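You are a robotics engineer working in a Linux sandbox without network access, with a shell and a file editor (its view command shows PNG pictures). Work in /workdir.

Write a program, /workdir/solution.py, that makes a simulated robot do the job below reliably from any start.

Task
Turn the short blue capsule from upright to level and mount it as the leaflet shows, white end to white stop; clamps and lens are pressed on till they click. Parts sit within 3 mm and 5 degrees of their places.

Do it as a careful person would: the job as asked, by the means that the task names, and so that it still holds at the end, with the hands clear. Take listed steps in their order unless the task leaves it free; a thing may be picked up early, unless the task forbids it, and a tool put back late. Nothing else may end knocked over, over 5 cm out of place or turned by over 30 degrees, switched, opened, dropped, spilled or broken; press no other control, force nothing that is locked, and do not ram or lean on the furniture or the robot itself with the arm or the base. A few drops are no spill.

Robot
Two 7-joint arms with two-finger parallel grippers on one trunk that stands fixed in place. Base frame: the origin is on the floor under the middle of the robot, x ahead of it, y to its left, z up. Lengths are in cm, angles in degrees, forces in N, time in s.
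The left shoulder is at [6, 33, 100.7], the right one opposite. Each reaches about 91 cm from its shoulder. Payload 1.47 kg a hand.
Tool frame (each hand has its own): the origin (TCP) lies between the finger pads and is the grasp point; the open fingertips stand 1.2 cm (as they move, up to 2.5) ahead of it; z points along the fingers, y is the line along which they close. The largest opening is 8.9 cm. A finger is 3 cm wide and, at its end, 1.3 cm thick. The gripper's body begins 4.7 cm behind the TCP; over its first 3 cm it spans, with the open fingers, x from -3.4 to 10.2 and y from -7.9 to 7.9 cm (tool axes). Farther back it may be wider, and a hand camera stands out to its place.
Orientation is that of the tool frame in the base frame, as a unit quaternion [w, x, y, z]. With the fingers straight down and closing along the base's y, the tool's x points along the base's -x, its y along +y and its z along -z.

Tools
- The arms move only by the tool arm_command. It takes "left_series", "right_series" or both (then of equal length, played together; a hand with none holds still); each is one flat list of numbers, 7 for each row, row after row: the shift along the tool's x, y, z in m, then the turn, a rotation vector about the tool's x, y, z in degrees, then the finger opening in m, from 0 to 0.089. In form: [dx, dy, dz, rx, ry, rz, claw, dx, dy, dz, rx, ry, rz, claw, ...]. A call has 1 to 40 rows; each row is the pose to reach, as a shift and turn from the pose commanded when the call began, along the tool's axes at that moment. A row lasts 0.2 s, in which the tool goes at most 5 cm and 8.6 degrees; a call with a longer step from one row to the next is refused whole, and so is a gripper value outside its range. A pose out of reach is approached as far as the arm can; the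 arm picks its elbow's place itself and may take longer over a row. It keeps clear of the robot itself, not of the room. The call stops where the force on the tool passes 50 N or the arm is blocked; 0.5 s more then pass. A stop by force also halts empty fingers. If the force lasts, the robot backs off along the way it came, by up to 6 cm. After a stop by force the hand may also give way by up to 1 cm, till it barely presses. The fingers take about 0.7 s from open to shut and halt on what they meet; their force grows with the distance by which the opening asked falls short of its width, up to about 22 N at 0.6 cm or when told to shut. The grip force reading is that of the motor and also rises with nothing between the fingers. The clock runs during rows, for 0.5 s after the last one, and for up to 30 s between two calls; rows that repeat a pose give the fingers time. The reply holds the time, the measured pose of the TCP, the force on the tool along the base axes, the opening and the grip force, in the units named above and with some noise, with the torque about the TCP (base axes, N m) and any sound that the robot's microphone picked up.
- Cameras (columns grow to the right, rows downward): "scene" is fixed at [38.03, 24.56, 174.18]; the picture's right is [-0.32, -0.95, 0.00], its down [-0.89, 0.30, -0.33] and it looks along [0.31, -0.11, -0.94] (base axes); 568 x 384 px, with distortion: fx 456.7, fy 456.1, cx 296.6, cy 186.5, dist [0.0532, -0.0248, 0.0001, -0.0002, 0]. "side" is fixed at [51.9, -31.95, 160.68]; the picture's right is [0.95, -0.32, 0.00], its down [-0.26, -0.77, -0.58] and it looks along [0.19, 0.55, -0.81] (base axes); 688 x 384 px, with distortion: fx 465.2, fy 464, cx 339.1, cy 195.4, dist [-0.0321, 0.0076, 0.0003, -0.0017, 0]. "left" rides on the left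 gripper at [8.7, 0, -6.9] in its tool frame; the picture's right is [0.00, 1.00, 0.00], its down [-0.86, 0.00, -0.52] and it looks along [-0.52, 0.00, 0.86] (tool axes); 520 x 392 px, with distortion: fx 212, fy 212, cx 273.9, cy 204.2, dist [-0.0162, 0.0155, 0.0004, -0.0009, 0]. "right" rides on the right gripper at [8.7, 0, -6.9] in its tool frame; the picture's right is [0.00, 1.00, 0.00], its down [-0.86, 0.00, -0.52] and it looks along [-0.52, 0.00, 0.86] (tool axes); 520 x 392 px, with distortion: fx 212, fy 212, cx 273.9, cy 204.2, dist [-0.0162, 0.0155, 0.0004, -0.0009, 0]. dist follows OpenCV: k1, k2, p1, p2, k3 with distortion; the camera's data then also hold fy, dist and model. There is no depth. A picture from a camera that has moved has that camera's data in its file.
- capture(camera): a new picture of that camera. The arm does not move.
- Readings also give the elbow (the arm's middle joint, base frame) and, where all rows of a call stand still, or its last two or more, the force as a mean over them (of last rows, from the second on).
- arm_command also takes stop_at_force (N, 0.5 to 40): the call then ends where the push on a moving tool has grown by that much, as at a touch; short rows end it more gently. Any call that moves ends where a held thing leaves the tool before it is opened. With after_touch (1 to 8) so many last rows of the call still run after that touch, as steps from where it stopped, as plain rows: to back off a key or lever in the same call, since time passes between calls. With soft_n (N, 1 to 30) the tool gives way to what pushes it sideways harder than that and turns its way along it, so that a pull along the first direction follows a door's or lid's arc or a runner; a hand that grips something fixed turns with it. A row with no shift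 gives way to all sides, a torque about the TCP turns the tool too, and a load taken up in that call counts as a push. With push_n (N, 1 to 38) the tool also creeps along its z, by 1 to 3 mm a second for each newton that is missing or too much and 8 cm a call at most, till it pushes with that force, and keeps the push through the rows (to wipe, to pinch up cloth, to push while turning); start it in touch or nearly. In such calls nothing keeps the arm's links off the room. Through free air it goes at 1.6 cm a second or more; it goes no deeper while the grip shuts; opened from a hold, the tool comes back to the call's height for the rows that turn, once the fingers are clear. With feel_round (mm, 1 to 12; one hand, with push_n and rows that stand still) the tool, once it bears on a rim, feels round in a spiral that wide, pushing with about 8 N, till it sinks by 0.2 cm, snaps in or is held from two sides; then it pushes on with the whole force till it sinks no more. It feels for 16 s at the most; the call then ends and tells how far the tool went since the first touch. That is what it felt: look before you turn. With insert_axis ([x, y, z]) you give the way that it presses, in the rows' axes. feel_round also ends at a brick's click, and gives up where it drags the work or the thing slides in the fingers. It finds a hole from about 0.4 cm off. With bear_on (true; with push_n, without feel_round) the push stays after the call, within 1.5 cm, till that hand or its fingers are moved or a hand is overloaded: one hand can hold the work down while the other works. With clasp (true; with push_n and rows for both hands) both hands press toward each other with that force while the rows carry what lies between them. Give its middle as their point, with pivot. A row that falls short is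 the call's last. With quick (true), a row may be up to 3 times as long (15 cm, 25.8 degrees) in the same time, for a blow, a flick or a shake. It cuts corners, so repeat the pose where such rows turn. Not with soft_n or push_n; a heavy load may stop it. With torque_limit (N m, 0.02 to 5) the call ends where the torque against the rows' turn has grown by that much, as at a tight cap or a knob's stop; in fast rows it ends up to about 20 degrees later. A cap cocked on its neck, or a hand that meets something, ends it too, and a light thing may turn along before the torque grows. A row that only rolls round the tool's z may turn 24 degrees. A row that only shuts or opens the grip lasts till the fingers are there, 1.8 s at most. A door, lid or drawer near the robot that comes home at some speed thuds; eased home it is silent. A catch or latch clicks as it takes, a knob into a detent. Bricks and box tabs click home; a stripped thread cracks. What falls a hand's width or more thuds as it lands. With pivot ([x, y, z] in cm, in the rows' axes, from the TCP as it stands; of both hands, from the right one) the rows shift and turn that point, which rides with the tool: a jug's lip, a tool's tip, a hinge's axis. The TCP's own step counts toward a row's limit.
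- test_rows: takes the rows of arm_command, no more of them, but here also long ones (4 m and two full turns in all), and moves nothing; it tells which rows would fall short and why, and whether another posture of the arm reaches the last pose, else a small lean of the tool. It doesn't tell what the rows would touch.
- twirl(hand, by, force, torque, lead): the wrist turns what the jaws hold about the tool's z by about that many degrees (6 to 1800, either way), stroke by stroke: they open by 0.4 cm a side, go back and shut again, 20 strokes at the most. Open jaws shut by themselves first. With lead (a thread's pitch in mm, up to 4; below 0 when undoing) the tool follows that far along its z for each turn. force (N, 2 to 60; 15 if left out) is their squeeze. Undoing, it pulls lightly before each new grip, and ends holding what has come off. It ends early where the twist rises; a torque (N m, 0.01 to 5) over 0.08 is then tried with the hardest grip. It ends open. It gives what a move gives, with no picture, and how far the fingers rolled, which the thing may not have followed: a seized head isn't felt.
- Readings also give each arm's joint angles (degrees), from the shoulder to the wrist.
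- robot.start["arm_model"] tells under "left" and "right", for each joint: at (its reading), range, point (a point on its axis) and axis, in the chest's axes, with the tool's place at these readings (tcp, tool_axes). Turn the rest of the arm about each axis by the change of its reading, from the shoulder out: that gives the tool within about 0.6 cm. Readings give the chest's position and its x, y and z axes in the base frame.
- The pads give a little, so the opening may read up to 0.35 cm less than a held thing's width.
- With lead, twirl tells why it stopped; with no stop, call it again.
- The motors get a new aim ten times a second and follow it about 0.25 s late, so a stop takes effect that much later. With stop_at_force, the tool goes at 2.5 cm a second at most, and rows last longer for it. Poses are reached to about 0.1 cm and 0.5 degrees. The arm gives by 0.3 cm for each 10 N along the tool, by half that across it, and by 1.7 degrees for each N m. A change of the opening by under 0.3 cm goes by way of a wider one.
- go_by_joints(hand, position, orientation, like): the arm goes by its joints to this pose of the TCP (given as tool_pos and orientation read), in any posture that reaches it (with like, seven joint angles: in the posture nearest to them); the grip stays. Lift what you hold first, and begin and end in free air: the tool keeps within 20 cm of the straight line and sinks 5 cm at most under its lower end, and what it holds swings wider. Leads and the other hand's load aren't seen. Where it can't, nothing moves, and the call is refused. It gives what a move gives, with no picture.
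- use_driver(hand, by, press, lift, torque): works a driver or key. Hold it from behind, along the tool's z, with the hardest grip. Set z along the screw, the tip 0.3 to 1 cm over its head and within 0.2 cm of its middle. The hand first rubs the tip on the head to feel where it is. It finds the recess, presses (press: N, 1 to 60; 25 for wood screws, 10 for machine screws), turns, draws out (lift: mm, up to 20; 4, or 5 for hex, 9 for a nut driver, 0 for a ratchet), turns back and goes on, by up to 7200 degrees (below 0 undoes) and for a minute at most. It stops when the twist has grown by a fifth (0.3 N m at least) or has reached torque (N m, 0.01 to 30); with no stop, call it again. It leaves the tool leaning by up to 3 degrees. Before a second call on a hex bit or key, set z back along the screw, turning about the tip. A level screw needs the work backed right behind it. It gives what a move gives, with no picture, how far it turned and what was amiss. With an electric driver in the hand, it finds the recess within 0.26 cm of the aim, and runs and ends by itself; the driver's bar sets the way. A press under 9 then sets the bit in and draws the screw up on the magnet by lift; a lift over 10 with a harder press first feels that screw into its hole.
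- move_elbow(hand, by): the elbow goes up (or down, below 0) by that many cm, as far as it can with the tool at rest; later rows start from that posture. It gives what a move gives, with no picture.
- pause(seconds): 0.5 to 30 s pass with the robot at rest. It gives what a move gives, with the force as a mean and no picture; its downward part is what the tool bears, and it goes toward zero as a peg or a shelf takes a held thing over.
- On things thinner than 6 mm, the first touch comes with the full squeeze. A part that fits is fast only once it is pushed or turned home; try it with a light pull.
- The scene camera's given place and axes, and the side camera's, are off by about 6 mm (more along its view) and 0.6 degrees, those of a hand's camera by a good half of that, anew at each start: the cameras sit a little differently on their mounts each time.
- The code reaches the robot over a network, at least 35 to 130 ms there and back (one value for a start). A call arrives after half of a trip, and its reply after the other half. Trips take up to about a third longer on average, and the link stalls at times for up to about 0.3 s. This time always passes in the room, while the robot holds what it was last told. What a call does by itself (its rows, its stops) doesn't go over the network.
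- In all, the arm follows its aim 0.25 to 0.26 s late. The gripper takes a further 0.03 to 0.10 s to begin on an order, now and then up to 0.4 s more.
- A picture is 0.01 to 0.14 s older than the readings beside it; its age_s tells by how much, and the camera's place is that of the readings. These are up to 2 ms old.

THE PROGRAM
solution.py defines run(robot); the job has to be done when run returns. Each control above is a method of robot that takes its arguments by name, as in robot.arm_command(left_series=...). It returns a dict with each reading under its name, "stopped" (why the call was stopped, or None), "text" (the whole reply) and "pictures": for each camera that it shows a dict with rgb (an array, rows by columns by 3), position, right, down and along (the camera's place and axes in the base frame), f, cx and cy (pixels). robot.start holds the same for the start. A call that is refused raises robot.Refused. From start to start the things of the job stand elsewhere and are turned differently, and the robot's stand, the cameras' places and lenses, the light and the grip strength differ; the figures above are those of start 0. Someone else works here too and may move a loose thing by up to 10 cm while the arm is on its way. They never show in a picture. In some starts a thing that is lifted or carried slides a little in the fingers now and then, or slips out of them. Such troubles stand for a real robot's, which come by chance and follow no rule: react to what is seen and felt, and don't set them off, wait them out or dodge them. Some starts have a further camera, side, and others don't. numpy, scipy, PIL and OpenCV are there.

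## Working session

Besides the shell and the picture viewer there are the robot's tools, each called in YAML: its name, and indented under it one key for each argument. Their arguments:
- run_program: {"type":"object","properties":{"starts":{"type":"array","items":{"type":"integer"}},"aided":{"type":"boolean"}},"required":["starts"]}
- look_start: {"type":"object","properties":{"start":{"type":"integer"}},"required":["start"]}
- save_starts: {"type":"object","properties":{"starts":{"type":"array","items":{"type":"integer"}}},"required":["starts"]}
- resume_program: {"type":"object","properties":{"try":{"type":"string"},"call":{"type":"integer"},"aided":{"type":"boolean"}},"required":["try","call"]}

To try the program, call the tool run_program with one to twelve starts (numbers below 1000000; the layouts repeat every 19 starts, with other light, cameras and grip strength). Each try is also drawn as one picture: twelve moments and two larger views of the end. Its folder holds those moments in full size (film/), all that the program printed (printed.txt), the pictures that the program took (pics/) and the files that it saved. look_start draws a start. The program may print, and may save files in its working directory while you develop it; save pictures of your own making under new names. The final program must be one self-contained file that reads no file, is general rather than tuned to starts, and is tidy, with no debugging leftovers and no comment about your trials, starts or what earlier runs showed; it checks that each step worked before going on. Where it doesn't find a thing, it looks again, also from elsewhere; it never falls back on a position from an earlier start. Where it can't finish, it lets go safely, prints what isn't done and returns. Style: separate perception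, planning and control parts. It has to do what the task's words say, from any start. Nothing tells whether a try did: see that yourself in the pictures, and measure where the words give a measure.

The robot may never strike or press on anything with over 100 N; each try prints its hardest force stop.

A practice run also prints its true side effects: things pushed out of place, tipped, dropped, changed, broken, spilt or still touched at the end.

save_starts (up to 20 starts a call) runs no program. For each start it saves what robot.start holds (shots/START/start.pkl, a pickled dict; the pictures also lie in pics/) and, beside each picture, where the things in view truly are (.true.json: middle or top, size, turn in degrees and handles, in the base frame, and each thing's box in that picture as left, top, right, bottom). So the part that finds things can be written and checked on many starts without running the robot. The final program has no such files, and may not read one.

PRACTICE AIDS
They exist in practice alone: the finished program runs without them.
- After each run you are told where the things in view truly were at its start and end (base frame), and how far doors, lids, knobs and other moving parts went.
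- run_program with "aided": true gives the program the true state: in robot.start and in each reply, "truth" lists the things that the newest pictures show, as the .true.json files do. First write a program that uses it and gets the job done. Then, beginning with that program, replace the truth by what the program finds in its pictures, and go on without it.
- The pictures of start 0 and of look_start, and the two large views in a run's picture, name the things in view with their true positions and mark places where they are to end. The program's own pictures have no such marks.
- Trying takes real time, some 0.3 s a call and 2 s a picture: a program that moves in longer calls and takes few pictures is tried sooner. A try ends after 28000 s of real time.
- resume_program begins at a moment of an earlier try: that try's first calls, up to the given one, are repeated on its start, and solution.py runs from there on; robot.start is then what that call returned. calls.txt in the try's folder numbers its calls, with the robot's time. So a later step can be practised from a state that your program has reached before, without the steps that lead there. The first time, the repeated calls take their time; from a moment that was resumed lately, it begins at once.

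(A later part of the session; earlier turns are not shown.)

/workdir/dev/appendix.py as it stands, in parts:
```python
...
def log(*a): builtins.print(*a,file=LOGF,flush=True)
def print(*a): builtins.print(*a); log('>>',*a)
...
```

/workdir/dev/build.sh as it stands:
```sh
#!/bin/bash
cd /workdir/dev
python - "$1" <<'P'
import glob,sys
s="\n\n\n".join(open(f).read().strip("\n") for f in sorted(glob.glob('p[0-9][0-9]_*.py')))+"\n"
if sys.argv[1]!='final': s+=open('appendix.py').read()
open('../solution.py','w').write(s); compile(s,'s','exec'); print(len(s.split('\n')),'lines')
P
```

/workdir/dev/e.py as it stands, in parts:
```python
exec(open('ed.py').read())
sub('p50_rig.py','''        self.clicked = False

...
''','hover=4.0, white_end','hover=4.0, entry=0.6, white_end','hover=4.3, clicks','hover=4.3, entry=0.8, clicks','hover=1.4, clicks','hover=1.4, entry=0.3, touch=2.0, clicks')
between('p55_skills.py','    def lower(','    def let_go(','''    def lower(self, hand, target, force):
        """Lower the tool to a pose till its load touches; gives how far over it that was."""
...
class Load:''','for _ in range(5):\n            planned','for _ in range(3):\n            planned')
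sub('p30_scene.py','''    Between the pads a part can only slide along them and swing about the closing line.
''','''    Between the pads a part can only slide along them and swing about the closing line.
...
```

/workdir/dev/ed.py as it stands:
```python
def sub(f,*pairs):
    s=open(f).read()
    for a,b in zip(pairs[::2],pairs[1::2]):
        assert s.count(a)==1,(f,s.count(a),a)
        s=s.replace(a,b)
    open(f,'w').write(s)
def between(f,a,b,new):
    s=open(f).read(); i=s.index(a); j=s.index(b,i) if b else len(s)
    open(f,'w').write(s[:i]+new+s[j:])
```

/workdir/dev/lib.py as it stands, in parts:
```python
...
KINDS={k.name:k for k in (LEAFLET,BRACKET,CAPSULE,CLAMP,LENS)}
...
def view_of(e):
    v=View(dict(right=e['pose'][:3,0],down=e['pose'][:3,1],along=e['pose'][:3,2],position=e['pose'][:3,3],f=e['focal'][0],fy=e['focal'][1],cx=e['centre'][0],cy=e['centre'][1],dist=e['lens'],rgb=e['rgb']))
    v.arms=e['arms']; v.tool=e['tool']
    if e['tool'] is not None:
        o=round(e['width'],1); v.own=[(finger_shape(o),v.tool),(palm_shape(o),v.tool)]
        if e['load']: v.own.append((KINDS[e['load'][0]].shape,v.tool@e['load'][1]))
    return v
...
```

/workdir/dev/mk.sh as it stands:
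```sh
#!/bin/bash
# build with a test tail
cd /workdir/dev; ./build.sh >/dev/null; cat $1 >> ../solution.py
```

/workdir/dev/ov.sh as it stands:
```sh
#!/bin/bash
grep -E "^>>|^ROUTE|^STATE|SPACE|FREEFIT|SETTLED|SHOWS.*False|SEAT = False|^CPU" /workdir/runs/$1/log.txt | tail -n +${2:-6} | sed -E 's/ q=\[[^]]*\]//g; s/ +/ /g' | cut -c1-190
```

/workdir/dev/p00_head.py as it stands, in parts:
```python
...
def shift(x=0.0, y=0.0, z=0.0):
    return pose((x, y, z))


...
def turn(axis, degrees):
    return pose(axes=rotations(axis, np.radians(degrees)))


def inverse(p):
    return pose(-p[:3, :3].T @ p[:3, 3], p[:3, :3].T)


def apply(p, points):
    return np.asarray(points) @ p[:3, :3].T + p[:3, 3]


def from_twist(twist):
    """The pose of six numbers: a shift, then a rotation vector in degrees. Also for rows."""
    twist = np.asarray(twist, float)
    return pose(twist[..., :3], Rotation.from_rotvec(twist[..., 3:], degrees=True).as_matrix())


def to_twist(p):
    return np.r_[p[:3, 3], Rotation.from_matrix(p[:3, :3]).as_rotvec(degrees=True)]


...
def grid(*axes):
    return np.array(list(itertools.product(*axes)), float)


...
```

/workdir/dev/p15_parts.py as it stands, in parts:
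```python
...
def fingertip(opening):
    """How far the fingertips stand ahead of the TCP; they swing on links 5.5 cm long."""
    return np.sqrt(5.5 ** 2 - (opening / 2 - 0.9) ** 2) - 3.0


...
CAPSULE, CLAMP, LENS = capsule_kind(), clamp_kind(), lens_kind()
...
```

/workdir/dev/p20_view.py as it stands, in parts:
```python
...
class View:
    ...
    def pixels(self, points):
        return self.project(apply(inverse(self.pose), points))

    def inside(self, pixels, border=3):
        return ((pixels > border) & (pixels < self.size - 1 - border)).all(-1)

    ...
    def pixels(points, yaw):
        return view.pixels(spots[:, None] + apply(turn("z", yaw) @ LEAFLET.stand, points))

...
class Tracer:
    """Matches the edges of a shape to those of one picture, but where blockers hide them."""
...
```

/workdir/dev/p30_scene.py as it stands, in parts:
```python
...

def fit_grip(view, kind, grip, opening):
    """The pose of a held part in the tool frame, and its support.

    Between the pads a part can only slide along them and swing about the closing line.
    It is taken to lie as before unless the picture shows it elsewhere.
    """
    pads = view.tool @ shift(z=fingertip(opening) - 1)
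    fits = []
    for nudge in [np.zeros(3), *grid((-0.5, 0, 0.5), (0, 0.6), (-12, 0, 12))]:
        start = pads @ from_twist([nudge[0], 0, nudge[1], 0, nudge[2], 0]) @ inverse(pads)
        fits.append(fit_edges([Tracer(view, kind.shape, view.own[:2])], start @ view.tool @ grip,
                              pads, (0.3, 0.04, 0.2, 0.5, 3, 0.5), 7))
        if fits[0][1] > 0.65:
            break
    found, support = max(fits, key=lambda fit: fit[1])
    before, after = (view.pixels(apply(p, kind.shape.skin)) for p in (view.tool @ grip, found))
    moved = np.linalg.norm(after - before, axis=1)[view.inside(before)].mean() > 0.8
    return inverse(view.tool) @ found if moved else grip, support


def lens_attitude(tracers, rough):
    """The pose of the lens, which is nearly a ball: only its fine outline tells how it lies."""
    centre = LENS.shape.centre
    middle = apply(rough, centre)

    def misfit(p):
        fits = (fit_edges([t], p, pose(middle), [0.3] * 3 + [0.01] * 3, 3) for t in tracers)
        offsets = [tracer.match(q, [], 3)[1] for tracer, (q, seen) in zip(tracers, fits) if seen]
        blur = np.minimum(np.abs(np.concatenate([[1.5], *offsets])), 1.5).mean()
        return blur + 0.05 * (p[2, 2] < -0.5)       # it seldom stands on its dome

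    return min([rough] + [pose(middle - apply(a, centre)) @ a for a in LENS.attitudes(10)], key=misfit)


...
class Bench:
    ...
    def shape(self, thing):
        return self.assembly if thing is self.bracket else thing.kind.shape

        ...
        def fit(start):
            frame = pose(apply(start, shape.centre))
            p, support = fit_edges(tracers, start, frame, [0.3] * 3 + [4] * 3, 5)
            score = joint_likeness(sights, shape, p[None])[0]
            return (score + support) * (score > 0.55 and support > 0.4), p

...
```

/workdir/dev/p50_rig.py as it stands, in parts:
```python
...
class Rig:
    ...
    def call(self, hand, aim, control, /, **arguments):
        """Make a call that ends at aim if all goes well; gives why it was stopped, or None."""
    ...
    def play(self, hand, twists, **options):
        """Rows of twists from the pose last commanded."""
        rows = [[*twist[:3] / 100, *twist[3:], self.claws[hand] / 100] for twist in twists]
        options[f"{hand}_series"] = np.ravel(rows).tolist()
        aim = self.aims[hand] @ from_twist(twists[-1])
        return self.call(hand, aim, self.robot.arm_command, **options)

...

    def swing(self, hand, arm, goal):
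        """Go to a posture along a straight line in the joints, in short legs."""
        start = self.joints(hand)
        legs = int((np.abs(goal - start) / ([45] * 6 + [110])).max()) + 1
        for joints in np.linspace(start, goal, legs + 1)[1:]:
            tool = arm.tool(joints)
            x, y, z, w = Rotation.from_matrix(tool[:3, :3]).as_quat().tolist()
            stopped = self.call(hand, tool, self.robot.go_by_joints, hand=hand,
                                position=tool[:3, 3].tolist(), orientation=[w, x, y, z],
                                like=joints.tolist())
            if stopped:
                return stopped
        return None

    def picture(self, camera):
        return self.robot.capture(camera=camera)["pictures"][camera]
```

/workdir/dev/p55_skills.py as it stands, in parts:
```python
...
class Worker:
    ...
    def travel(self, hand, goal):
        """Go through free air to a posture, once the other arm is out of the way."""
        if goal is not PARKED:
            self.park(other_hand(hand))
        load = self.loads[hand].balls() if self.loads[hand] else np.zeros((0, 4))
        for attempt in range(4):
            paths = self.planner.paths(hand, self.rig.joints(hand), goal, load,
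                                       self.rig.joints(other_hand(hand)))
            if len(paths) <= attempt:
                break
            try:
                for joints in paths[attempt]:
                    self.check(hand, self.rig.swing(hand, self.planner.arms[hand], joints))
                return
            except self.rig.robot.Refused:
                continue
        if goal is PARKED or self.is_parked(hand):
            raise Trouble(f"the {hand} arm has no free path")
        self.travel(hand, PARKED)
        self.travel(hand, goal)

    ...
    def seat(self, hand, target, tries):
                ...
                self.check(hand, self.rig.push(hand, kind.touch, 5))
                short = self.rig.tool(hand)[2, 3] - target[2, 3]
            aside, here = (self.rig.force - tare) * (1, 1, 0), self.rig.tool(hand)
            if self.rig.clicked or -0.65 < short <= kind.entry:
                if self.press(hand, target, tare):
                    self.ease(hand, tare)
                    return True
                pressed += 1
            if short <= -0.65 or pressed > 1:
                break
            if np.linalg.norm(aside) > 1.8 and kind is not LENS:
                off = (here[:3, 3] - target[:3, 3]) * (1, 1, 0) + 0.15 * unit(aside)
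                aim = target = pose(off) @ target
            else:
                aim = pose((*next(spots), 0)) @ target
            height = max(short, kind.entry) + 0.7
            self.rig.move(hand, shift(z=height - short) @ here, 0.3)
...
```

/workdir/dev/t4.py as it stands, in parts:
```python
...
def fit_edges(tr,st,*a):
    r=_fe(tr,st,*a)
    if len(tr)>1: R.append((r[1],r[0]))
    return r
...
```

```bash
cd /workdir/dev; export OMP_NUM_THREADS=1 OPENBLAS_NUM_THREADS=1
python - <<'P'
exec(open('ed.py').read())
between('p30_scene.py','def fit_grip(','def lens_attitude(','''def fit_grip(view, kind, grip, opening):
    """The pose of a held part in the tool frame, and its support.

    Between the pads a part can only slide along them, mostly downward, and swing about the
    closing line. It is taken to lie as before unless the picture shows it elsewhere.
    """
    down = -view.tool[2]
    pads = (view.tool @ shift(z=fingertip(opening) - 1)
            @ turn("y", np.degrees(np.arctan2(down[0], down[2]))))
    # The lens is so nearly a ball that a swing would pass for a slide.
    freedom = np.array([0.2, 1, 1, 0.4, 0.1, 0.4]) if kind is LENS else 1
    fits = []
    for nudge in [np.zeros(6), *grid((-0.5, 0, 0.5), [0], (0, 0.7), [0], (-12, 0, 12), [0])]:
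        start = pads @ from_twist(nudge * freedom) @ inverse(pads) @ view.tool @ grip
        fits.append(fit_edges([Tracer(view, kind.shape, view.own[:2])], start, pads,
                              np.array([0.25, 0.04, 0.25, 0.5, 3, 0.5]) * freedom, 7))
        if fits[0][1] > 0.65:
            break
    found, support = max(fits, key=lambda fit: fit[1] + 0.1 * (fit is fits[0]))
    before, after = (view.pixels(apply(p, kind.shape.skin)) for p in (view.tool @ grip, found))
    moved = np.linalg.norm(after - before, axis=1)[view.inside(before)].mean() > 0.8
    return inverse(view.tool) @ found if moved else grip, support


''')
sub('p55_skills.py','pressed > 1:','pressed > tries // 3:',
'self.rig.swing(hand, self.planner.arms[hand], joints))','self.rig.swing(hand, self.planner.arms[hand], joints))')
between('p50_rig.py','    def swing(','    def picture(','''    def go_by_joints(self, hand, arm, goal):
        tool = arm.tool(goal)
        x, y, z, w = Rotation.from_matrix(tool[:3, :3]).as_quat().tolist()
        return self.call(hand, tool, self.robot.go_by_joints, hand=hand, like=goal.tolist(),
                         position=tool[:3, 3].tolist(), orientation=[w, x, y, z])

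    def go_by_rows(self, hand, arm, goal):
        """Lead the tool along the way that it takes on a straight line in the joints."""
        start, parts = self.joints(hand), (1 - np.cos(np.linspace(0, np.pi, 25)[1:])) / 2
        return self.play(hand, [to_twist(inverse(self.aims[hand]) @ arm.tool(joints))
                                for joints in start + np.outer(parts, goal - start)])

    def swing(self, hand, arm, goal):
        """Go to a posture along a straight line in the joints, in short legs."""
        start = self.joints(hand)
        legs = int((np.abs(goal - start) / ([45] * 6 + [110])).max()) + 1
        for joints in np.linspace(start, goal, legs + 1)[1:]:
            try:
                stopped = self.go_by_joints(hand, arm, joints)
            except self.robot.Refused:
                if self.claws[hand]:
                    raise
                # With a load, even free ways are refused at times.
                halfway = (self.joints(hand) + joints) / 2
                stopped = self.go_by_rows(hand, arm, halfway) or self.go_by_rows(hand, arm, joints)
            if stopped:
                return stopped
        return None

''')
P
cat > tgrip.py <<'P'
exec(open('lib.py').read())
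E=collections.defaultdict(list)
for f in sorted(glob.glob('/workdir/runs/02[3-6]*/log.pkl')):
    L=pickle.load(open(f,'rb')); g=None
    for i,e in enumerate(L):
        if not e['load'] or not e['truth']: g=None; continue
        kind=KINDS[e['load'][0]]
        if sys.argv[1:] and kind.name not in sys.argv[1:]: continue
        if g is None: g=e['load'][1]; seq=[]; E[kind.name].append((f.split('/')[-2],i,seq))
        v=view_of(e); g,s=fit_grip(v,kind,g,e['width'])if 1 else 0
        ts=[t for t in e['truth'] if t['name'].split()[-1]==kind.name]
        if not ts: continue
        def err(g):
            bel=apply(e['tool']@g,kind.shape.centre); t=min(ts,key=lambda t:np.linalg.norm(np.array(t['centre'])-bel)); return bel-t['centre']
        old=L[i+1]['load'][1] if i+1<len(L) and L[i+1]['load'] else g
        seq.append((*err(g),*err(old),s))
for k,v in E.items():
    a=np.concatenate([np.array(s).reshape(-1,7) for _,_,s in v]); a=a[np.abs(a[:,:3]).max(1)<2]
    print(k,len(a),'rms new',np.sqrt((a[:,:3]**2).mean(0)),'old',np.sqrt((a[:,3:6]**2).mean(0)),'max',np.abs(a[:,:6]).max(0))
    for n,i,s in v:
        s=np.array(s).reshape(-1,7)
        if len(s) and np.abs(s[:,:3]).max()>0.4: print('  ',n,i,s[np.abs(s[:,:3]).max(1).argmax()])
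P
python tgrip.py
```

```text
capsule 111 rms new [0.11 0.1  0.15] old [0.13 0.11 0.24] max [0.53 0.29 1.24 0.64 0.46 2.34]
   023_start11 9 [-0.01 -0.02  1.24 -0.64  0.46  2.34  0.37]
   025_start11 9 [ 5.39 -0.03 -0.    5.39 -0.03 -0.    0.2 ]
   025_start4 9 [ 0.04 -0.    8.38  0.04 -0.    8.38  0.39]
   025_start9 10 [-0.53 -0.07 -0.18 -0.56 -0.08 -0.16  0.7 ]
clamp 298 rms new [0.08 0.08 0.15] old [0.08 0.08 0.15] max [0.24 0.26 0.41 0.24 0.26 0.41]
   026_start16 15 [-0.17 -0.18 -0.41 -0.16 -0.18 -0.41  0.76]
   026_start16 24 [ 0.08 -0.05 -0.4   0.08 -0.05 -0.4   0.77]
lens 164 rms new [0.11 0.11 0.17] old [0.12 0.11 0.23] max [0.31 0.77 1.18 0.31 0.77 1.18]
   023_start6 45 [ 0.31 -0.13 -1.1   0.31 -0.13 -1.1   0.81]
   025_start9 66 [-0.08 -0.09 -1.18 -0.08 -0.09 -1.18  0.76]
   025_start9 73 [ 0.28  0.77 -0.07  0.28  0.77 -0.07  0.68]
```

```bash
cd /workdir/dev; ./mk.sh drop.py
```

```text
(no output)
```

run_program:
  starts: [0,1,3,5,7,8]
  aided: true

```text
start 0: the program ran to its end; ended at 1282 s after 560 calls; force stops 2, the hardest at 59 N; side effects: none; picture: runs/031_start0/film.png
truly, at the start (base frame, cm): capsule bracket middle [71.2, 9.4, 76.6], turned 128.0 degrees; short blue capsule middle [60.4, -7.0, 82.5], turned -173.0 degrees; black strap clamp middle [66.9, 38.8, 77.5], turned -77.0 degrees; black strap clamp middle [63.8, 25.6, 77.5], turned -88.0 degrees; orange lens middle [68.0, 46.0, 75.1], turned -35.0 degrees
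truly, at the end (base frame, cm): capsule bracket middle [57.1, 0.1, 76.4], turned 89.0 degrees; short blue capsule middle [57.0, 0.2, 78.4], turned 89.0 degrees; black strap clamp middle [57.0, -4.5, 78.3], turned 89.0 degrees; black strap clamp middle [57.1, 4.7, 78.4], turned -91.0 degrees; orange lens middle [56.9, 0.1, 81.5], turned -105.0 degrees
sed its limit at 59 N (the readings are from after the stop); the commanded pose is now the measured one.
Trouble: the left arm was stopped: stopped in row 5 (left hand): the force on the tool passed its limit at 50 N (the readings are from after the stop); the commanded pose is now the measured one.
Trouble: the left arm was stopped: stopped in row 5 (left hand): the force on the tool changed by as much as was asked; the commanded pose now lies on the row's line, as far along as the tool got.
Trouble: the right arm was stopped: stopped in row 5 (right hand): the force on the tool changed by as much as was asked; the commanded pose now lies on the row's line, as far along as the tool got.
Trouble: the right arm was stopped: stopped in row 5 (right hand): the force on the tool changed by as much as was asked; the commanded pose now lies on the row's line, as far along as the tool got.
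Trouble: the left arm was stopped: stopped in row 4 (left hand): the force on the tool changed by as much as was asked; the commanded pose now lies on the row's line, as far along as the tool got.
Trouble: the right arm was stopped: stopped in row 5 (right hand): the force on the tool changed by as much as was asked; the commanded pose now lies on the row's line, as far along as the tool got.
Trouble: the left arm was stopped: stopped in row 4 (left hand): the force on the tool changed by as much as was asked; the commanded pose now lies on the row's line, as far along as the tool got.
Trouble: the right arm was stopped: stopped in row 5 (right hand): the force on the tool changed by as much as was asked; the commanded pose now lies on the row's line, as far along as the tool got.
Trouble: the left arm was stopped: stopped in row 4 (left hand): the force on the tool changed by as much as was asked; the commanded pose now lies on the row's line, as far along as the tool got.
Trouble: the right arm was stopped: stopped in row 4 (right hand): the force on the tool changed by as much as was asked; the commanded pose now lies on the row's line, as far along as the tool got.
Trouble: the left arm was stopped: stopped in row 4 (left hand): the force on the tool changed by as much as was asked; the commanded pose now lies on the row's line, as far along as the tool got.
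Trouble: the right arm was stopped: stopped in row 11 (right hand): the force on the tool changed by as much as was asked; the commanded pose now lies on the row's line, as far along as the tool got.
Not mounted: lens

start 1: the program ran to its end; ended at 1109 s after 553 calls; force stops 0; side effects: none; picture: runs/031_start1/film.png
truly, at the start (base frame, cm): capsule bracket middle [69.3, -12.3, 76.6], turned 156.0 degrees; short blue capsule middle [71.8, -38.5, 82.5], turned 174.0 degrees; black strap clamp middle [64.6, 20.5, 77.5], turned -126.0 degrees; black strap clamp middle [64.8, 5.7, 77.5], turned -111.0 degrees; orange lens middle [75.3, 18.4, 75.1], turned 23.0 degrees
truly, at the end (base frame, cm): capsule bracket middle [69.6, -12.3, 76.6], turned 155.0 degrees; short blue capsule middle [69.6, -12.3, 78.5], turned 155.0 degrees; black strap clamp middle [73.8, -14.3, 78.4], turned -24.0 degrees; black strap clamp middle [65.4, -10.4, 78.4], turned -25.0 degrees; orange lens middle [69.6, -12.3, 81.5], turned 2.0 degrees
Trouble: the capsule slipped out of the fingers.
Trouble: the clamp slipped out of the fingers.
Trouble: the clamp slipped out of the fingers.
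Trouble: the clamp slipped out of the fingers.
Trouble: the left arm was stopped: stopped in row 7 (left hand): the force on the tool changed by as much as was asked; the commanded pose now lies on the row's line, as far along as the tool got.
Trouble: the clamp is no longer where it was.
Trouble: the lens slipped out of the fingers.
Trouble: the lens slipped out of the fingers.
Done: capsule, both clamps and lens are mounted.

start 3: the program ran to its end; ended at 979 s after 497 calls; force stops 0; side effects: cm lens on the floor; picture: runs/031_start3/film.png
truly, at the start (base frame, cm): capsule bracket middle [71.6, -10.0, 76.6], turned 31.0 degrees; short blue capsule middle [55.1, -27.5, 82.5], turned 178.0 degrees; black strap clamp middle [67.7, 31.4, 77.5], turned -112.0 degrees; black strap clamp middle [62.0, 15.3, 77.5], turned -49.0 degrees; orange lens middle [71.7, 4.1, 75.1], turned -178.0 degrees
truly, at the end (base frame, cm): capsule bracket middle [71.5, -10.2, 76.6], turned 32.0 degrees; short blue capsule middle [71.5, -10.1, 78.5], turned 32.0 degrees; black strap clamp middle [67.6, -12.6, 78.4], turned -148.0 degrees; black strap clamp middle [75.4, -7.7, 78.6], turned 32.0 degrees
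Trouble: the capsule slipped out of the fingers.
Trouble: the clamp is not where the grasp was planned.
Trouble: the clamp slipped out of the fingers.
Trouble: the clamp slipped out of the fingers.
Trouble: the clamp slipped out of the fingers.
Trouble: the lens slipped out of the fingers.
Trouble: the lens is nowhere to be seen.
Trouble: the lens is nowhere to be seen.
Trouble: the lens is nowhere to be seen.
Not mounted: lens

start 5: the program ran to its end; ended at 1153 s after 554 calls; force stops 2, the hardest at 52 N; side effects: cm lens on the floor; picture: runs/031_start5/film.png
truly, at the start (base frame, cm): capsule bracket middle [61.0, -2.2, 76.6], turned -99.0 degrees; short blue capsule middle [70.4, -23.1, 82.5], turned -159.0 degrees; black strap clamp middle [74.4, 27.5, 77.5], turned -71.0 degrees; black strap clamp middle [66.2, 16.3, 77.5], turned -62.0 degrees; orange lens middle [73.7, -7.0, 75.1], turned 7.0 degrees
truly, at the end (base frame, cm): capsule bracket middle [57.9, -0.1, 76.4], turned 170.0 degrees; short blue capsule middle [57.9, -0.2, 78.3], turned 170.0 degrees; black strap clamp middle [53.3, 0.7, 78.1], turned 169.0 degrees; black strap clamp middle [62.3, -0.9, 78.4], turned 170.0 degrees; orange lens middle [50.4, 15.4, 1.1], turned -156.0 degrees
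Trouble: the capsule slipped out of the fingers.
Trouble: the clamp is no longer where it was.
Trouble: the left arm does not reach its aim.
Trouble: the left arm does not reach its aim.
Trouble: the clamp slipped out of the fingers.
Trouble: the clamp slipped out of the fingers.
Trouble: the clamp slipped out of the fingers.
Trouble: the lens slipped out of the fingers.
Trouble: the lens slipped out of the fingers.
Trouble: the bracket is no longer where it was.
Trouble: the left arm was stopped: stopped in row 7 (left hand): the force on the tool passed its limit at 52 N (the readings are from after the stop); the commanded pose is now the measured one.
Trouble: the left arm was stopped: stopped in row 6 (left hand): the force on the tool passed its limit at 50 N (the readings are from after the stop); the commanded pose is now the measured one.
Trouble: the lens is nowhere to be seen.
Trouble: the lens is nowhere to be seen.
Trouble: the lens is nowhere to be seen.
Not mounted: lens

start 7: the program ran to its end; ended at 1113 s after 579 calls; force stops 0; side effects: none; picture: runs/031_start7/film.png
truly, at the start (base frame, cm): capsule bracket middle [68.5, 2.1, 76.6], turned -85.0 degrees; short blue capsule middle [62.4, -23.1, 82.5], turned -162.0 degrees; black strap clamp middle [59.2, 31.8, 77.5], turned -105.0 degrees; black strap clamp middle [65.9, 17.2, 77.5], turned -87.0 degrees; orange lens middle [55.0, -7.6, 75.1], turned -177.0 degrees
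truly, at the end (base frame, cm): capsule bracket middle [68.3, 2.1, 76.6], turned -85.0 degrees; short blue capsule middle [68.3, 2.1, 78.5], turned -85.0 degrees; black strap clamp middle [68.6, -2.5, 78.4], turned -85.0 degrees; black strap clamp middle [67.9, 6.7, 78.4], turned 95.0 degrees; orange lens middle [68.3, 2.1, 81.5], turned -39.0 degrees
Trouble: the capsule slipped out of the fingers.
Trouble: the bracket does not show beside the load.
Trouble: the clamp slipped out of the fingers.
Trouble: the clamp slipped out of the fingers.
Trouble: the clamp slipped out of the fingers.
Trouble: the lens slipped out of the fingers.
Trouble: the lens slipped out of the fingers.
Done: capsule, both clamps and lens are mounted.

start 8: the program ran to its end; ended at 858 s after 396 calls; force stops 0; side effects: none; picture: runs/031_start8/film.png
truly, at the start (base frame, cm): capsule bracket middle [73.7, -14.5, 76.6], turned 170.0 degrees; short blue capsule middle [74.1, -33.8, 82.5], turned 159.0 degrees; black strap clamp middle [71.8, 27.2, 77.5], turned -61.0 degrees; black strap clamp middle [79.8, 3.3, 77.5], turned -69.0 degrees; orange lens middle [74.7, 12.7, 75.1], turned -70.0 degrees
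truly, at the end (base frame, cm): capsule bracket middle [73.7, -14.5, 76.6], turned 170.0 degrees; short blue capsule middle [77.6, -34.9, 77.0], turned 45.0 degrees; black strap clamp middle [71.8, 27.2, 77.5], turned -61.0 degrees; black strap clamp middle [79.8, 3.3, 77.5], turned -69.0 degrees; orange lens middle [74.7, 12.7, 75.1], turned -70.0 degrees
Trouble: the capsule is no longer where it was.
Trouble: the fingers did not close on the capsule.
Trouble: the fingers did not close on the capsule.
Trouble: the fingers did not close on the capsule.
Trouble: the fingers did not close on the capsule.
Trouble: the fingers did not close on the capsule.
Trouble: the fingers did not close on the capsule.
Trouble: the fingers did not close on the capsule.
Trouble: the fingers did not close on the capsule.
Trouble: the fingers did not close on the capsule.
Trouble: the fingers did not close on the capsule.
Trouble: the fingers did not close on the capsule.
Trouble: the fingers did not close on the capsule.
Trouble: the fingers did not close on the capsule.
Not mounted: capsule, clamp, clamp, lens
```

```bash
cd /workdir/dev; sed -n 7,75p ../runs/031_start8/log.txt | cut -c1-190; echo ......; grep -n -B12 -A3 "STATE capsule \[ 70.5" ../runs/026_start8/log.txt | cut -c1-190
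```

```text
   #1 t=1.9 r goj  at [ 45.26 -33.42 107.88] e[-0.06  0.   -0.02] F[ 0.  -0.5 -0.4] w8.88 q[ 43 -24 -34 117 -14  80 -92]  
   #2 t=3.7 r goj  at [ 42.32 -48.36 108.42] e[-0.01 -0.07 -0.14] F[0.1 0.5 0. ] w8.88 q[ -2 -19 -16 116  -7  80 -46]  
   #3 t=5.5 r goj  at [ 34.33 -61.36 107.37] e[-0.1   0.01 -0.02] F[-0.6  0.2  0.6] w8.88 q[-44 -15  -1 115   0  80   1]  
   #4 t=7.7 l goj  at [ 39.65  64.29 108.2 ] e[-0.03 -0.07 -0.16] F[ 0.4 -0.5  0.1] w8.9 q[-28  -3 -15 102   1  82  69]  
   #5 t=9.9 l goj  at [ 34.35  61.35 107.37] e[-0.08 -0.08 -0.02] F[-0.1  0.4 -0.2] w8.9 q[-42 -15  -3 115  -1  80   1]  
  look 0 scene 0.0s 
  look 1 side 0.0s 
    search bracket 0.86 [ 73.74 -12.72  74.  ] ERR [ 0.27 -1.76  0.    0.    0.    0.19] tilt0 4.0s
    search bracket 0.79 [ 73.11 -14.78  74.  ] ERR [0.54 0.37 0.   0.   0.   0.81] tilt0 4.3s
    search capsule 0.98 [ 74.29 -32.49  82.48] ERR [0.   1.29 0.69 2.09 0.   0.  ] tilt90 0.8s
    search capsule 0.99 [ 74.14 -34.39  82.48] ERR [ 0.   -0.54  0.15  0.72  0.    0.  ] tilt90 0.3s
    search clamp 1.00 [71.97 29.04 74.  ] ERR [ 1.52 -1.04  0.05  0.    0.   -0.69] tilt0 0.6s
    search clamp 0.98 [79.24  3.23 74.  ] ERR [ 0.13  0.55  0.05  0.    0.   -0.73] tilt0 0.7s
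    search clamp 0.97 [79.92  5.07 74.  ] ERR [ 1.61 -0.74  0.05  0.    0.   -1.26] tilt0 0.3s
    search clamp 0.99 [79.23  3.23 74.  ] ERR [ 0.14  0.55  0.05  0.    0.   -0.27] tilt0 0.2s
    search lens 0.93 [74.82 14.39 74.  ] ERR [0.48 1.62 0.   0.   0.   0.  ] tilt0 0.1s
    search lens 0.92 [74.21 12.54 74.  ] ERR [-0.48 -0.19  0.    0.    0.   -0.  ] tilt0 0.0s
== inspect
   #8 t=27.1 r goj  at [ 56.11 -44.24 105.49] e[ 0.05  0.08 -0.06] F[0.  0.4 0.7] w8.88 q[-23   1  15 103 -12  70  62]  
   #9 t=29.9 r goj  at [ 63.36  -9.89 102.09] e[-0.02 -0.18 -0.06] F[ 0.1  0.4 -0.1] w8.88 q[ 29  18  -1  91 -22  61 124]  
STATE leaflet [105.2 -15.   87.3] 0 -79.0
   #10 t=31.7 r goj  at [67.05 -8.1  94.23] e[-0.04  0.1   0.08] F[-0.1  0.4 -0.2] w8.88 q[ 31  29  -4  87 -22  53 126]  
   #11 t=32.9 r rows3  at [67.05 -8.11 94.22] e[-0.04  0.09  0.07] F[ 0.18 -0.19  0.06] w8.88   
  look 2 right 0.9s [ 0.27 -0.12  0.49  0.12 -0.13  0.05]
    search bracket 0.82 [ 73.59 -14.66  74.  ] ERR [0.08 0.18 0.   0.   0.   1.26] tilt0 3.9s
    refine bracket [ 73.72 -14.54  74.  ] d [-0.11 -0.14  0.   -1.17] 0.94 ERR [-0.03  0.04  0.    0.    0.    0.09] tilt0
== inspect
   #13 t=40.4 r goj  at [ 63.46  -9.65 102.22] e[ 0.06  0.07 -0.03] F[ 0.5 -0.3 -0.3] w8.88 q[ 32  18  -4  90 -21  60 123]  
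   #14 t=42.5 r goj  at [ 65.95 -21.9   99.84] e[ 0.09  0.21 -0.02] F[-0.8 -0.3  1.1] w8.88 q[ 18  14  -8 100   3  50 127]  
   #15 t=43.7 r goj  at [ 66.35 -37.59  99.59] e[ 0.04 -0.03 -0.  ] F[-1.3 -0.2  0.4] w8.88 q[  1  10  -9 109  26  40 132]  
   #16 t=45.0 r rows3  at [ 66.37 -37.56  99.61] e[0.06 0.   0.02] F[-0.16  0.06 -0.04] w8.88   
  look 3 right 1.0s [ 0.27 -0.13  0.49  0.08 -0.11  0.06]
    search capsule 1.09 [ 74.49 -34.25  82.48] ERR [ 0.   -0.28 -0.12 -3.67 -0.   -0.  ] tilt90 1.5s
    refine capsule [ 74.19 -34.21  82.48] d [ 0.   -0.09  0.29  0.  ] 0.94 ERR [ 0.   -0.35  0.17 -1.24 -0.   -0.  ] tilt90
ROUTE capsule right g30 c=0.5 q=[ 12  34   4 105  70 -36 133] at [ 74.19 -34.21  82.48] up[1. 0. 0.] -> right g30 c=0.1 q=[ 19  34  -2  95 -28  27  50] at [ 73.72 -14.54  78.08] up[0. 0. 1.]
== take
   #18 t=52.4 r goj  at [ 74.16 -31.4  102.91] e[ 0.01 -0.14  0.05] F[0.3 0.3 0.3] w8.88 q[  5  16   2 110  52   0 129]  
   #19 t=54.0 r goj  at [ 68.51 -32.03  99.81] e[-0.02 -0.13 -0.01] F[-0.7 -0.7  0.7] w8.88 q[ 15  21   6 112  82 -37 122]  
   #20 t=54.9 r rows1  at [ 68.53 -32.04  99.83] e[-0.   -0.14  0.01] F[-0.45  0.01  0.05] w8.88   
   #21 t=56.1 r rows3  at [ 68.6  -31.98  99.76] e[ 0.06 -0.08 -0.07] F[-0.1  0.2  0.7] w8.88   
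  look 4 right 0.8s 
    refine capsule [ 74.41 -33.91  82.48] d [ 0.    0.35 -0.09 -0.  ] 0.97 ERR [ 0.    0.    0.07 -1.31 -0.   -0.  ] tilt90
STATE capsule [ 75.3 -32.3  77. ] 68 48.0
   #23 t=60.5 r rows12 {'stop_at_force': 6} at [ 68.71 -31.62  95.21] e[-0.05 -0.02 -0.01] F[0.3 1.  0.4] w8.88   
  look 5 right 0.9s 
    refine capsule [ 74.51 -34.    82.48] d [ 0.   -0.04 -0.13 -0.  ] 0.05 ERRC [-1.16 -1.55  5.48] tilt 90 vs 68 yaw -22 vs 48.0 z77.0
    search capsule 0.11 [ 78.07 -29.55  82.48] ERRC [2.88 3.14 5.48] tilt 90 vs 68 yaw -107 vs 48.0 z77.0 1.0s
    search capsule 0.12 [ 79.55 -29.2   82.48] ERRC [4.29 3.5  5.48] tilt 90 vs 68 yaw -95 vs 48.0 z77.0 0.4s
>> Trouble: the capsule is no longer where it was.
   #25 t=64.8 r rows5  at [ 68.69 -31.83 100.09] e[-0.07 -0.23  0.22] F[ 0.   0.2 -0.1] w8.88   
== track_down
== overview
   #26 t=66.6 r goj  at [ 72.55 -39.95 107.89] e[-0.    0.06 -0.03] F[ 0.3  0.7 -0.2] w8.88 q[ -6  10   5 112  55   2  81]  
   #27 t=69.0 r goj  at [ 60.93 -50.88 108.51] e[0.05 0.12 0.04] F[-0.6 -0.7  0.4] w8.88 q[-18  -3  -5 113  27  41  41]  
   #28 t=71.4 r goj  at [ 34.44 -61.45 107.29] e[ 0.01 -0.08 -0.1 ] F[ 0.4 -1.   0. ] w8.88 q[-44 -15  -1 115   0  80   0]  
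  look 6 scene 0.0s 
  look 7 side 0.0s 
    search capsule 0.97 [ 75.59 -32.68  76.67] ERRC [ 0.48 -0.55 -0.64] tilt 141 vs 68 yaw 48 vs 48.0 z77.0 3.5s
    search capsule 0.91 [ 75.76 -32.38  76.67] ERRC [ 0.65 -0.25 -0.64] tilt 141 vs 68 yaw 48 vs 48.0 z77.0 2.8s
== examine
   #31 t=81.4 r goj  at [ 57.49 -52.29 105.66] e[ 0.   -0.    0.06] F[ 0.4 -0.2 -0.1] w8.88 q[-19  12   2  88  -9  78  58]  
   #32 t=83.3 r goj  at [ 73.12 -26.65  98.19] e[ 0.07 -0.03  0.1 ] F[-0.2  0.   0.4] w8.88 q[ 13  40  -3  60 -16  77 116]  
   #33 t=84.5 r rows3  at [ 72.98 -26.61  98.05] e[-0.07  0.01 -0.04] F[-0.02  0.19  0.3 ] w8.88   
  look 8 right 0.7s 
STATE measure [110.  -47.1  77.3] 1 -65.0
   #35 t=87.2 r goj  at [ 71.68 -41.78  96.79] e[ 0.08  0.08 -0.06] F[0.5 0.7 0. ] w8.88 q[-18  36   4  71  24  70  92]  
   #36 t=88.5 r rows3  at [ 71.67 -41.81  96.8 ] e[ 0.07  0.05 -0.05] F[-0.2  -0.02 -0.2 ] w8.88   
  look 9 right 0.7s 
   #38 t=92.3 r goj  at [ 71.1  -32.74  94.74] e[0.   0.1  0.01] F[-0.2  0.1 -1. ] w8.88 q[-2 36  3 71 -2 71  1]  
......
39-  look 3 right 0.9s [ 0.27 -0.1   0.49  0.23 -0.12  0.04]
40-    search capsule 1.08 [ 74.41 -33.96  82.48] ERR [ 0.   -0.03  0.06  6.44  0.    0.  ] tilt90 1.4s
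41-    refine capsule [ 74.16 -33.84  82.48] d [ 0.    0.05  0.27 -0.  ] 0.93 ERR [ 0.   -0.02  0.33  1.62  0.    0.  ] tilt90
42-ROUTE capsule right g30 c=0.5 q=[  8  33   8 108  64 -36 136] at [ 74.16 -33.84  82.48] up[1. 0. 0.] -> right g30 c=0.1 q=[ 19  34  -2  95 -28  27  50] at [ 73.67 -14.63  78.08] up[0. 0. 
43-== take
44-   #19 t=58.1 r goj  at [ 71.55 -19.68 102.09] e[ 0.11  0.02 -0.09] F[-0.7 -0.1 -1. ] w8.88 q[ 11  13   1 110  12  14 -48]  
45-   #20 t=60.6 r goj  at [ 73.76 -22.62 104.25] e[-0.1  -0.02  0.07] F[-0.1 -1.9 -0.3] w8.88 q[ 12  17   6 110  53 -11  30]  
46-   #21 t=63.2 r goj  at [ 68.37 -31.78  99.79] e[-0.03  0.04 -0.03] F[0.4 0.1 0.3] w8.88 q[  8  20  13 114  77 -37 124]  
47-   #22 t=64.1 r rows1  at [ 68.39 -31.83  99.78] e[-0.01 -0.01 -0.04] F[0.13 0.25 0.09] w8.88   
48-   #23 t=65.3 r rows3  at [ 68.39 -31.83  99.78] e[-0.01 -0.01 -0.05] F[-0.1 -0.7 -0.2] w8.88   
49-  look 4 right 0.9s 
50-    refine capsule [ 74.29 -33.91  82.48] d [ 0.   -0.02 -0.14  0.  ] 0.94 ERR [ 0.   -0.03  0.19  2.16  0.    0.  ] tilt90
51:STATE capsule [ 70.5 -46.5  76.8] 90 -104.0
52-   #25 t=69.8 r rows12 {'stop_at_force': 6} at [ 68.6  -31.84  95.16] e[ 0.09  0.1  -0.06] F[-0.2  0.2 -0.8] w8.88   
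53-  look 5 right 1.0s 
54-    refine capsule [ 74.18 -33.88  82.48] d [ 0.   -0.    0.11  0.  ] 0.02 ERRC [ 3.3  12.65  5.68] tilt 90 vs 90 yaw -19 vs -104.0 z76.8
```

```bash
cd /workdir/dev; sed -n 76,125p ../runs/031_start8/log.txt | cut -c1-170; ./ov.sh 031_start8 | grep -E "ROUTE|SETTLED|STATE" | cut -c1-130 | head -24
```

```text
   #39 t=95.0 r goj  at [ 71.7  -23.73  97.02] e[0.14 0.13 0.17] F[-0.5  0.3  0.6] w8.88 q[ 17  35  -1  71 -25  71 -92]  
   #40 t=96.2 r rows3  at [ 71.7  -23.74  97.01] e[0.14 0.12 0.16] F[ 0.11 -0.19  0.  ] w8.88   
  look 10 right 0.7s 
    refine bracket [ 73.62 -14.69  74.  ] d [ 0.08  0.16  0.   -0.01] 0.85 ERR [0.05 0.2  0.   0.   0.   0.09] tilt0
    SPACE capsule 1.03 [ 75.82 -32.66  76.68] ERRC [ 0.23 -0.1  -0.26] tilt 82 vs 68 yaw 48 vs 48.0 z77.0 14.1s
    FREEFIT 0.73 ERRC [ 0.13 -0.04 -0.2 ] tilt 70 vs 68 yaw 48 vs 48.0 z77.0
    SETTLED capsule [ 75.73 -32.61  76.77] [-0. -1.  0.] ERRC [ 0.13 -0.04 -0.23] tilt 90 vs 68 yaw 48 vs 48.0 z77.0
ROUTE capsule right g85 c=0.3 q=[  5  51  -2  57  -6  65 -42] at [ 75.73 -32.61  76.77] up[-0. -1.  0.] -> right g85 c=0.8 q=[  20   31   -3  109  112   74 -143] at [60.2
== take
   #42 t=116.4 r goj  at [ 76.78 -29.5   87.39] e[-0.03  0.04 -0.02] F[-0.3  0.8 -0.6] w8.88 q[  7  49  -4  62  -5  62 -41]  
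   #43 t=117.2 r rows1  at [ 76.79 -29.5   87.38] e[-0.02  0.04 -0.03] F[ 0.19 -0.65 -0.06] w8.88   
   #44 t=118.4 r rows3  at [ 76.79 -29.5   87.39] e[-0.02  0.04 -0.02] F[0.   0.06 0.05] w8.88   
  look 11 right 0.0s 
    refine capsule [ 75.96 -32.57  76.77] d [ 0.18  0.   -0.14  0.  ] 0.59 ERRC [ 0.36 -0.01 -0.23] tilt 90 vs 68 yaw 48 vs 48.0 z77.0
   #46 t=121.5 r rows10 {'stop_at_force': 6} at [ 76.97 -29.59  83.8 ] e[-0.04 -0.09 -0.08] F[ 0.2  0.2 -1.1] w8.88   
  look 12 right 0.0s 
    refine capsule [ 75.93 -32.6   76.77] d [-0.04  0.    0.   -0.  ] 0.54 ERRC [ 0.33 -0.03 -0.23] tilt 90 vs 68 yaw 48 vs 48.0 z77.0
   #48 t=124.3 r rows8 {'stop_at_force': 6} at [ 77.41 -29.83  80.88] e[ 0.03  0.04 -0.05] F[ 0.5  0.2 -0.7] w8.88   
  look 13 right 0.0s 
    refine capsule [ 75.99 -32.55  76.77] d [ 0.08  0.   -0.02  0.  ] 0.50 ERRC [ 0.39  0.01 -0.23] tilt 90 vs 68 yaw 48 vs 48.0 z77.0
   #50 t=127.2 r rows9 {'stop_at_force': 6} at [ 77.71 -30.16  78.03] e[-0.12  0.01  0.06] F[-0.1 -0.2  0.7] w8.88   
   #51 t=129.0 r rows1  at [ 77.74 -30.14  78.07] e[-0.09  0.03  0.1 ] F[-0.39 -0.3   1.39] w5.24   
   #52 t=130.2 r rows1  at [ 77.85 -30.1   77.93] e[ 0.02  0.07 -0.04] F[0.14 0.04 0.88] w8.84   
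>> Trouble: the fingers did not close on the capsule.
   #53 t=132.7 r rows9  at [ 77.02 -29.49  83.74] e[-0.03 -0.01 -0.14] F[-1.1 -0.5 -0.7] w8.84   
   #54 t=135.1 r rows9  at [ 76.91 -29.49  95.96] e[-0.14 -0.01  0.05] F[-0.7  0.2  0.5] w8.84   
== track_down
== overview
   #55 t=136.8 r goj  at [ 59.53 -54.17 105.66] e[-0.16  0.01  0.07] F[ 0.8 -0.1  0.2] w8.84 q[-16  17  -5  82  -2  78 -22]  
   #56 t=139.1 r goj  at [ 34.53 -61.4  107.3 ] e[ 0.1  -0.03 -0.09] F[-0.1 -0.3  0.8] w8.84 q[-44 -15  -1 115   0  80   0]  
  look 14 scene 0.0s 
  look 15 side 0.0s 
    search capsule 0.97 [ 75.87 -33.13  76.67] ERRC [ 0.56 -0.8  -0.64] tilt 141 vs 68 yaw 46 vs 48.0 z77.0 1.3s
    search capsule 0.86 [ 71.53 -38.08  82.48] ERRC [-4.26 -5.3   5.48] tilt 90 vs 68 yaw -43 vs 48.0 z77.0 1.1s
== examine
   #59 t=144.4 r goj  at [ 56.44 -55.69 105.51] e[ 0.13  0.   -0.08] F[0.3 0.2 0.1] w8.84 q[-28  14   0  86   9  79 -58]  
   #60 t=147.1 r goj  at [ 73.24 -39.61  98.02] e[-0.07 -0.09 -0.07] F[-0.8 -0.5  0.3] w8.84 q[ -14   41    4   59   16   77 -115]  
   #61 t=149.1 r rows3  at [ 73.18 -39.56  98.22] e[-0.13 -0.04  0.13] F[ 0.   -0.01  0.09] w8.84   
  look 16 right 0.0s 
   #63 t=152.4 r goj  at [ 72.54 -40.89  97.43] e[-0.1  -0.08 -0.08] F[ 0.3 -0.5 -0.1] w8.84 q[-15  39   2  64  21  74 -12]  
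   #64 t=155.3 r goj  at [ 71.9  -42.32  96.84] e[ 0.08 -0.04 -0.01] F[0.3 0.4 0.1] w8.84 q[-18  36   3  70  24  71  92]  
   #65 t=156.5 r rows3  at [ 71.89 -42.34  96.83] e[ 0.07 -0.06 -0.02] F[-0.1  -0.08  0.03] w8.84   
  look 17 right 0.0s 
   #67 t=159.7 r goj  at [ 71.49 -33.22  94.7 ] e[ 0.11  0.03 -0.04] F[ 0.1  0.3 -0.6] w8.84 q[-1 36  1 70  0 71  0]  
   #68 t=162.3 r goj  at [ 71.97 -24.3   96.83] e[ 0.07 -0.02 -0.02] F[-0.1  0.1  0.2] w8.84 q[ 16  36   0  70 -26  72 -91]  
   #69 t=163.5 r rows3  at [ 71.97 -24.31  96.84] e[ 0.07 -0.03 -0.01] F[ 0.08  0.01 -0.07] w8.84   
  look 18 right 0.0s 
    refine bracket [ 73.58 -14.3   74.  ] d [ 0.11 -0.37  0.    0.08] 0.90 ERR [ 0.15 -0.17  0.    0.    0.    0.16] tilt0
    SPACE capsule 1.02 [ 75.94 -32.62  76.7 ] ERRC [ 0.15  0.14 -0.19] tilt 74 vs 68 yaw 47 vs 48.0 z77.0 7.6s
    FREEFIT 0.63 ERRC [ 0.16  0.16 -0.22] tilt 67 vs 68 yaw 48 vs 48.0 z77.0
STATE leaflet [105.2 -15. 87.3] 0 -79.0
ROUTE capsule right g30 c=0.5 at [ 74.19 -34.21 82.48] up[1. 0. 0.] -> right g30 c=0.1 at [ 73.72 -14.54 78.08] up[0. 0. 1.] SEAT 
STATE capsule [ 75.3 -32.3 77. ] 68 48.0
STATE measure [110. -47.1 77.3] 1 -65.0
 SETTLED capsule [ 75.73 -32.61 76.77] [-0. -1. 0.] ERRC [ 0.13 -0.04 -0.23] tilt 90 vs 68 yaw 48 vs 48.0 z77.0
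ROUTE capsule right g85 c=0.3 at [ 75.73 -32.61 76.77] up[-0. -1. 0.] -> right g85 c=0.8 at [60.23 6. 82.48] up[1. 0. 0.] DOWN 1.8
 SETTLED capsule [ 75.96 -32.6 76.77] [-0. -1. 0.] ERRC [ 0.16 0.16 -0.23] tilt 90 vs 68 yaw 48 vs 48.0 z77.0
ROUTE capsule right g85 c=0.4 at [ 75.96 -32.6 76.77] up[-0. -1. 0.] -> right g85 c=0.9 at [60.23 15. 82.48] up[1. 0. 0.] DOWN 3.7
STATE capsule [ 75.6 -32.7 77. ] 68 48.0
 SETTLED capsule [ 76.02 -32.96 76.77] [ 0. -1. 0.] ERRC [ 0.12 0.01 -0.23] tilt 90 vs 68 yaw 47 vs 48.0 z77.0
ROUTE capsule right g85 c=0.4 at [ 76.02 -32.96 76.77] up[ 0. -1. 0.] -> right g85 c=0.9 at [60.23 15. 82.48] up[1. 0. 0.] DOWN 3.
 SETTLED capsule [ 76.18 -32.97 76.77] [-0. -1. 0.] ERRC [ 0.18 0.2 -0.23] tilt 90 vs 68 yaw 47 vs 47.0 z77.0
ROUTE capsule right g85 c=0.5 at [ 76.18 -32.97 76.77] up[-0. -1. 0.] -> right g85 c=0.9 at [60.23 15. 82.48] up[1. 0. 0.] DOWN 3.
STATE capsule [ 75.9 -33.1 77. ] 68 47.0
 SETTLED capsule [ 76.25 -33.34 76.77] [ 0. -1. -0.] ERRC [ 0.06 0.03 -0.23] tilt 90 vs 68 yaw 47 vs 47.0 z77.0
ROUTE capsule right g85 c=0.5 at [ 76.25 -33.34 76.77] up[ 0. -1. -0.] -> right g85 c=0.9 at [60.23 15. 82.48] up[1. 0. 0.] DOWN 3
 SETTLED capsule [ 76.59 -33.5 76.77] [ 0. -1. -0.] ERRC [ 0.2 0.08 -0.23] tilt 90 vs 68 yaw 47 vs 47.0 z77.0
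ROUTE capsule right g85 c=0.8 at [ 76.59 -33.5 76.77] up[ 0. -1. -0.] -> right g85 c=0.9 at [60.23 15. 82.48] up[1. 0. 0.] DOWN 3.
 SETTLED capsule [ 76.65 -33.72 76.77] [ 0. -1. -0.] ERRC [ 0.17 -0.05 -0.23] tilt 90 vs 68 yaw 46 vs 46.0 z77.0
ROUTE capsule right g85 c=0.9 at [ 76.65 -33.72 76.77] up[ 0. -1. -0.] -> right g85 c=0.9 at [60.23 15. 82.48] up[1. 0. 0.] DOWN 4
STATE capsule [ 76.3 -33.6 77. ] 68 46.0
 SETTLED capsule [ 76.62 -33.79 76.77] [-0. -1. 0.] ERRC [ 0.04 0.09 -0.23] tilt 90 vs 68 yaw 46 vs 46.0 z77.0
ROUTE capsule right g85 c=0.9 at [ 76.62 -33.79 76.77] up[-0. -1. 0.] -> right g85 c=0.9 at [60.23 15. 82.48] up[1. 0. 0.] DOWN 4.
 SETTLED capsule [ 76.97 -34.07 76.77] [-0. -1. 0.] ERRC [ 0.19 0.01 -0.23] tilt 90 vs 68 yaw 45 vs 45.0 z77.0
```

```bash
cd /workdir/dev; ./ov.sh 031_start0 | cut -c1-150 | grep -v "^ROUTE\|FREEFIT" | head -48
```

```text
STATE leaflet [100.3 9.1 87.3] 0 -86.0
>> INJECT capsule [71.18 9.72 86.62] low 10.4 over
STATE capsule [71.2 9.3 79.4] 9 128.0
>> Trouble: the capsule slipped out of the fingers.
 SPACE capsule 1.08 [71.25 9.37 78.91] ERRC [ 0.08 0.02 -0.1 ] tilt 9 vs 9 yaw 128 vs 128.0 z79.4 16.6s
 SETTLED capsule [71.24 9.39 79. ] [ 0.15 -0.01 0.99] ERRC [ 0.08 0.04 -0.01] tilt 8 vs 9 yaw 128 vs 128.0 z79.4
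STATE capsule [71. 9.5 78.5] 0 127.0
>> INJECT clamp [68.18 13.22 84.54] low 10.5 over
STATE clamp [64.4 17.3 75.8] 106 -53.0
>> Trouble: the clamp slipped out of the fingers.
 SPACE clamp 0.65 [66.66 15.12 76.46] ERRC [-0.33 0.05 -0.24] tilt 105 vs 106 yaw -65 vs -53.0 z75.8 7.7s
 SETTLED clamp [66.78 14.94 76.75] [ 0.96 -0.07 -0.29] ERRC [-0.08 -0.04 -0.07] tilt 107 vs 106 yaw 122 vs -53.0 z75.8
>> INJECT clamp [61.92 -2.9 85.33] low 10.5 
STATE clamp [60.7 -4.6 74.8] 90 127.0
>> Trouble: the clamp slipped out of the fingers.
 SPACE clamp 0.89 [64.34 -4.65 74.97] ERRC [0.11 0.09 0.04] tilt 92 vs 90 yaw -30 vs 127.0 z74.8 7.6s
 SETTLED clamp [64.28 -4.6 74.8 ] [ 1. -0. 0.] ERRC [ 0.04 -0.03 0. ] tilt 90 vs 90 yaw -1 vs 127.0 z74.8
STATE clamp [58.2 -3.1 77.5] 0 0.0
>> INJECT clamp [68.49 12.99 84.57] low 10.6 over
STATE clamp [68.3 13.1 78.6] 0 -53.0
>> Trouble: the clamp slipped out of the fingers.
 SPACE clamp 0.29 [40.01 63.64 90.65] ERR [ 30.25 20.61 16.7 -20.34 -173.05 8. ] tilt0 8.6s
 SPACE clamp 0.84 [68.33 12.95 75.17] ERR [-0.13 0.07 0.12 4.18 1.18 1.98] tilt0 7.1s
 SETTLED clamp [68.25 13.06 74.8 ] [-0. -0. 1.] ERR [ 0. 0.07 -0.25 -0. -0. 0.01] tilt0
STATE clamp [73.9 5.8 78.4] 0 128.0
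>> INJECT lens [71. 9.48 81.73] low 7.7 over
STATE lens [71.1 9.4 81.5] 0 -81.0
>> Trouble: the lens slipped out of the fingers.
 SPACE lens 0.85 [70.45 10.21 81.35] ERR [ 0.3 -0.94 0.95 -90.64 48.24 63.76] tilt0 8.6s
 SETTLED lens [71.02 9.37 80.28] [0.03 0. 1. ] ERR [-0.03 -0.02 -0.12 0. -1.44 0. ] tilt0
>> INJECT lens [71.01 9.23 84.6 ] low 10.6 over
STATE bracket [72.4 9.3 76.6] 0 128.0
STATE capsule [72.3 9.4 78.5] 0 128.0
STATE clamp [75.2 5.7 78.4] 0 128.0
STATE clamp [69.5 13. 78.4] 0 -52.0
STATE lens [72.3 9.4 81.5] 0 -81.0
>> Trouble: the lens slipped out of the fingers.
 SPACE lens 0.85 [71.6 8.5 81.4] ERR [ 0.33 -1.09 1. -97.87 36.42 48.78] tilt0 5.9s
 SETTLED lens [72.31 9.32 80.24] [ 0.03 -0. 1. ] ERR [ 0.04 -0.07 -0.16 -0. -1.43 0. ] tilt0
STATE clamp [75.1 5.7 82.5] 0 128.0
>> Trouble: the lens can't be put there as it is held.
>> Trouble: the left arm was stopped: stopped in row 7 (left hand): the force on the tool passed its limit at 59 N (the readings are from after the st
STATE bracket [57.2 0.1 76.4] 3 89.0
STATE capsule [57.1 0. 78.4] 4 89.0
STATE clamp [57. -4.5 78.4] 3 89.0
STATE clamp [57.1 4.7 78.4] 3 -91.0
>> Trouble: the left arm was stopped: stopped in row 5 (left hand): the force on the tool passed its limit at 50 N (the readings are from after the st
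STATE lens [56.9 0.1 81.5] 3 -105.0
```

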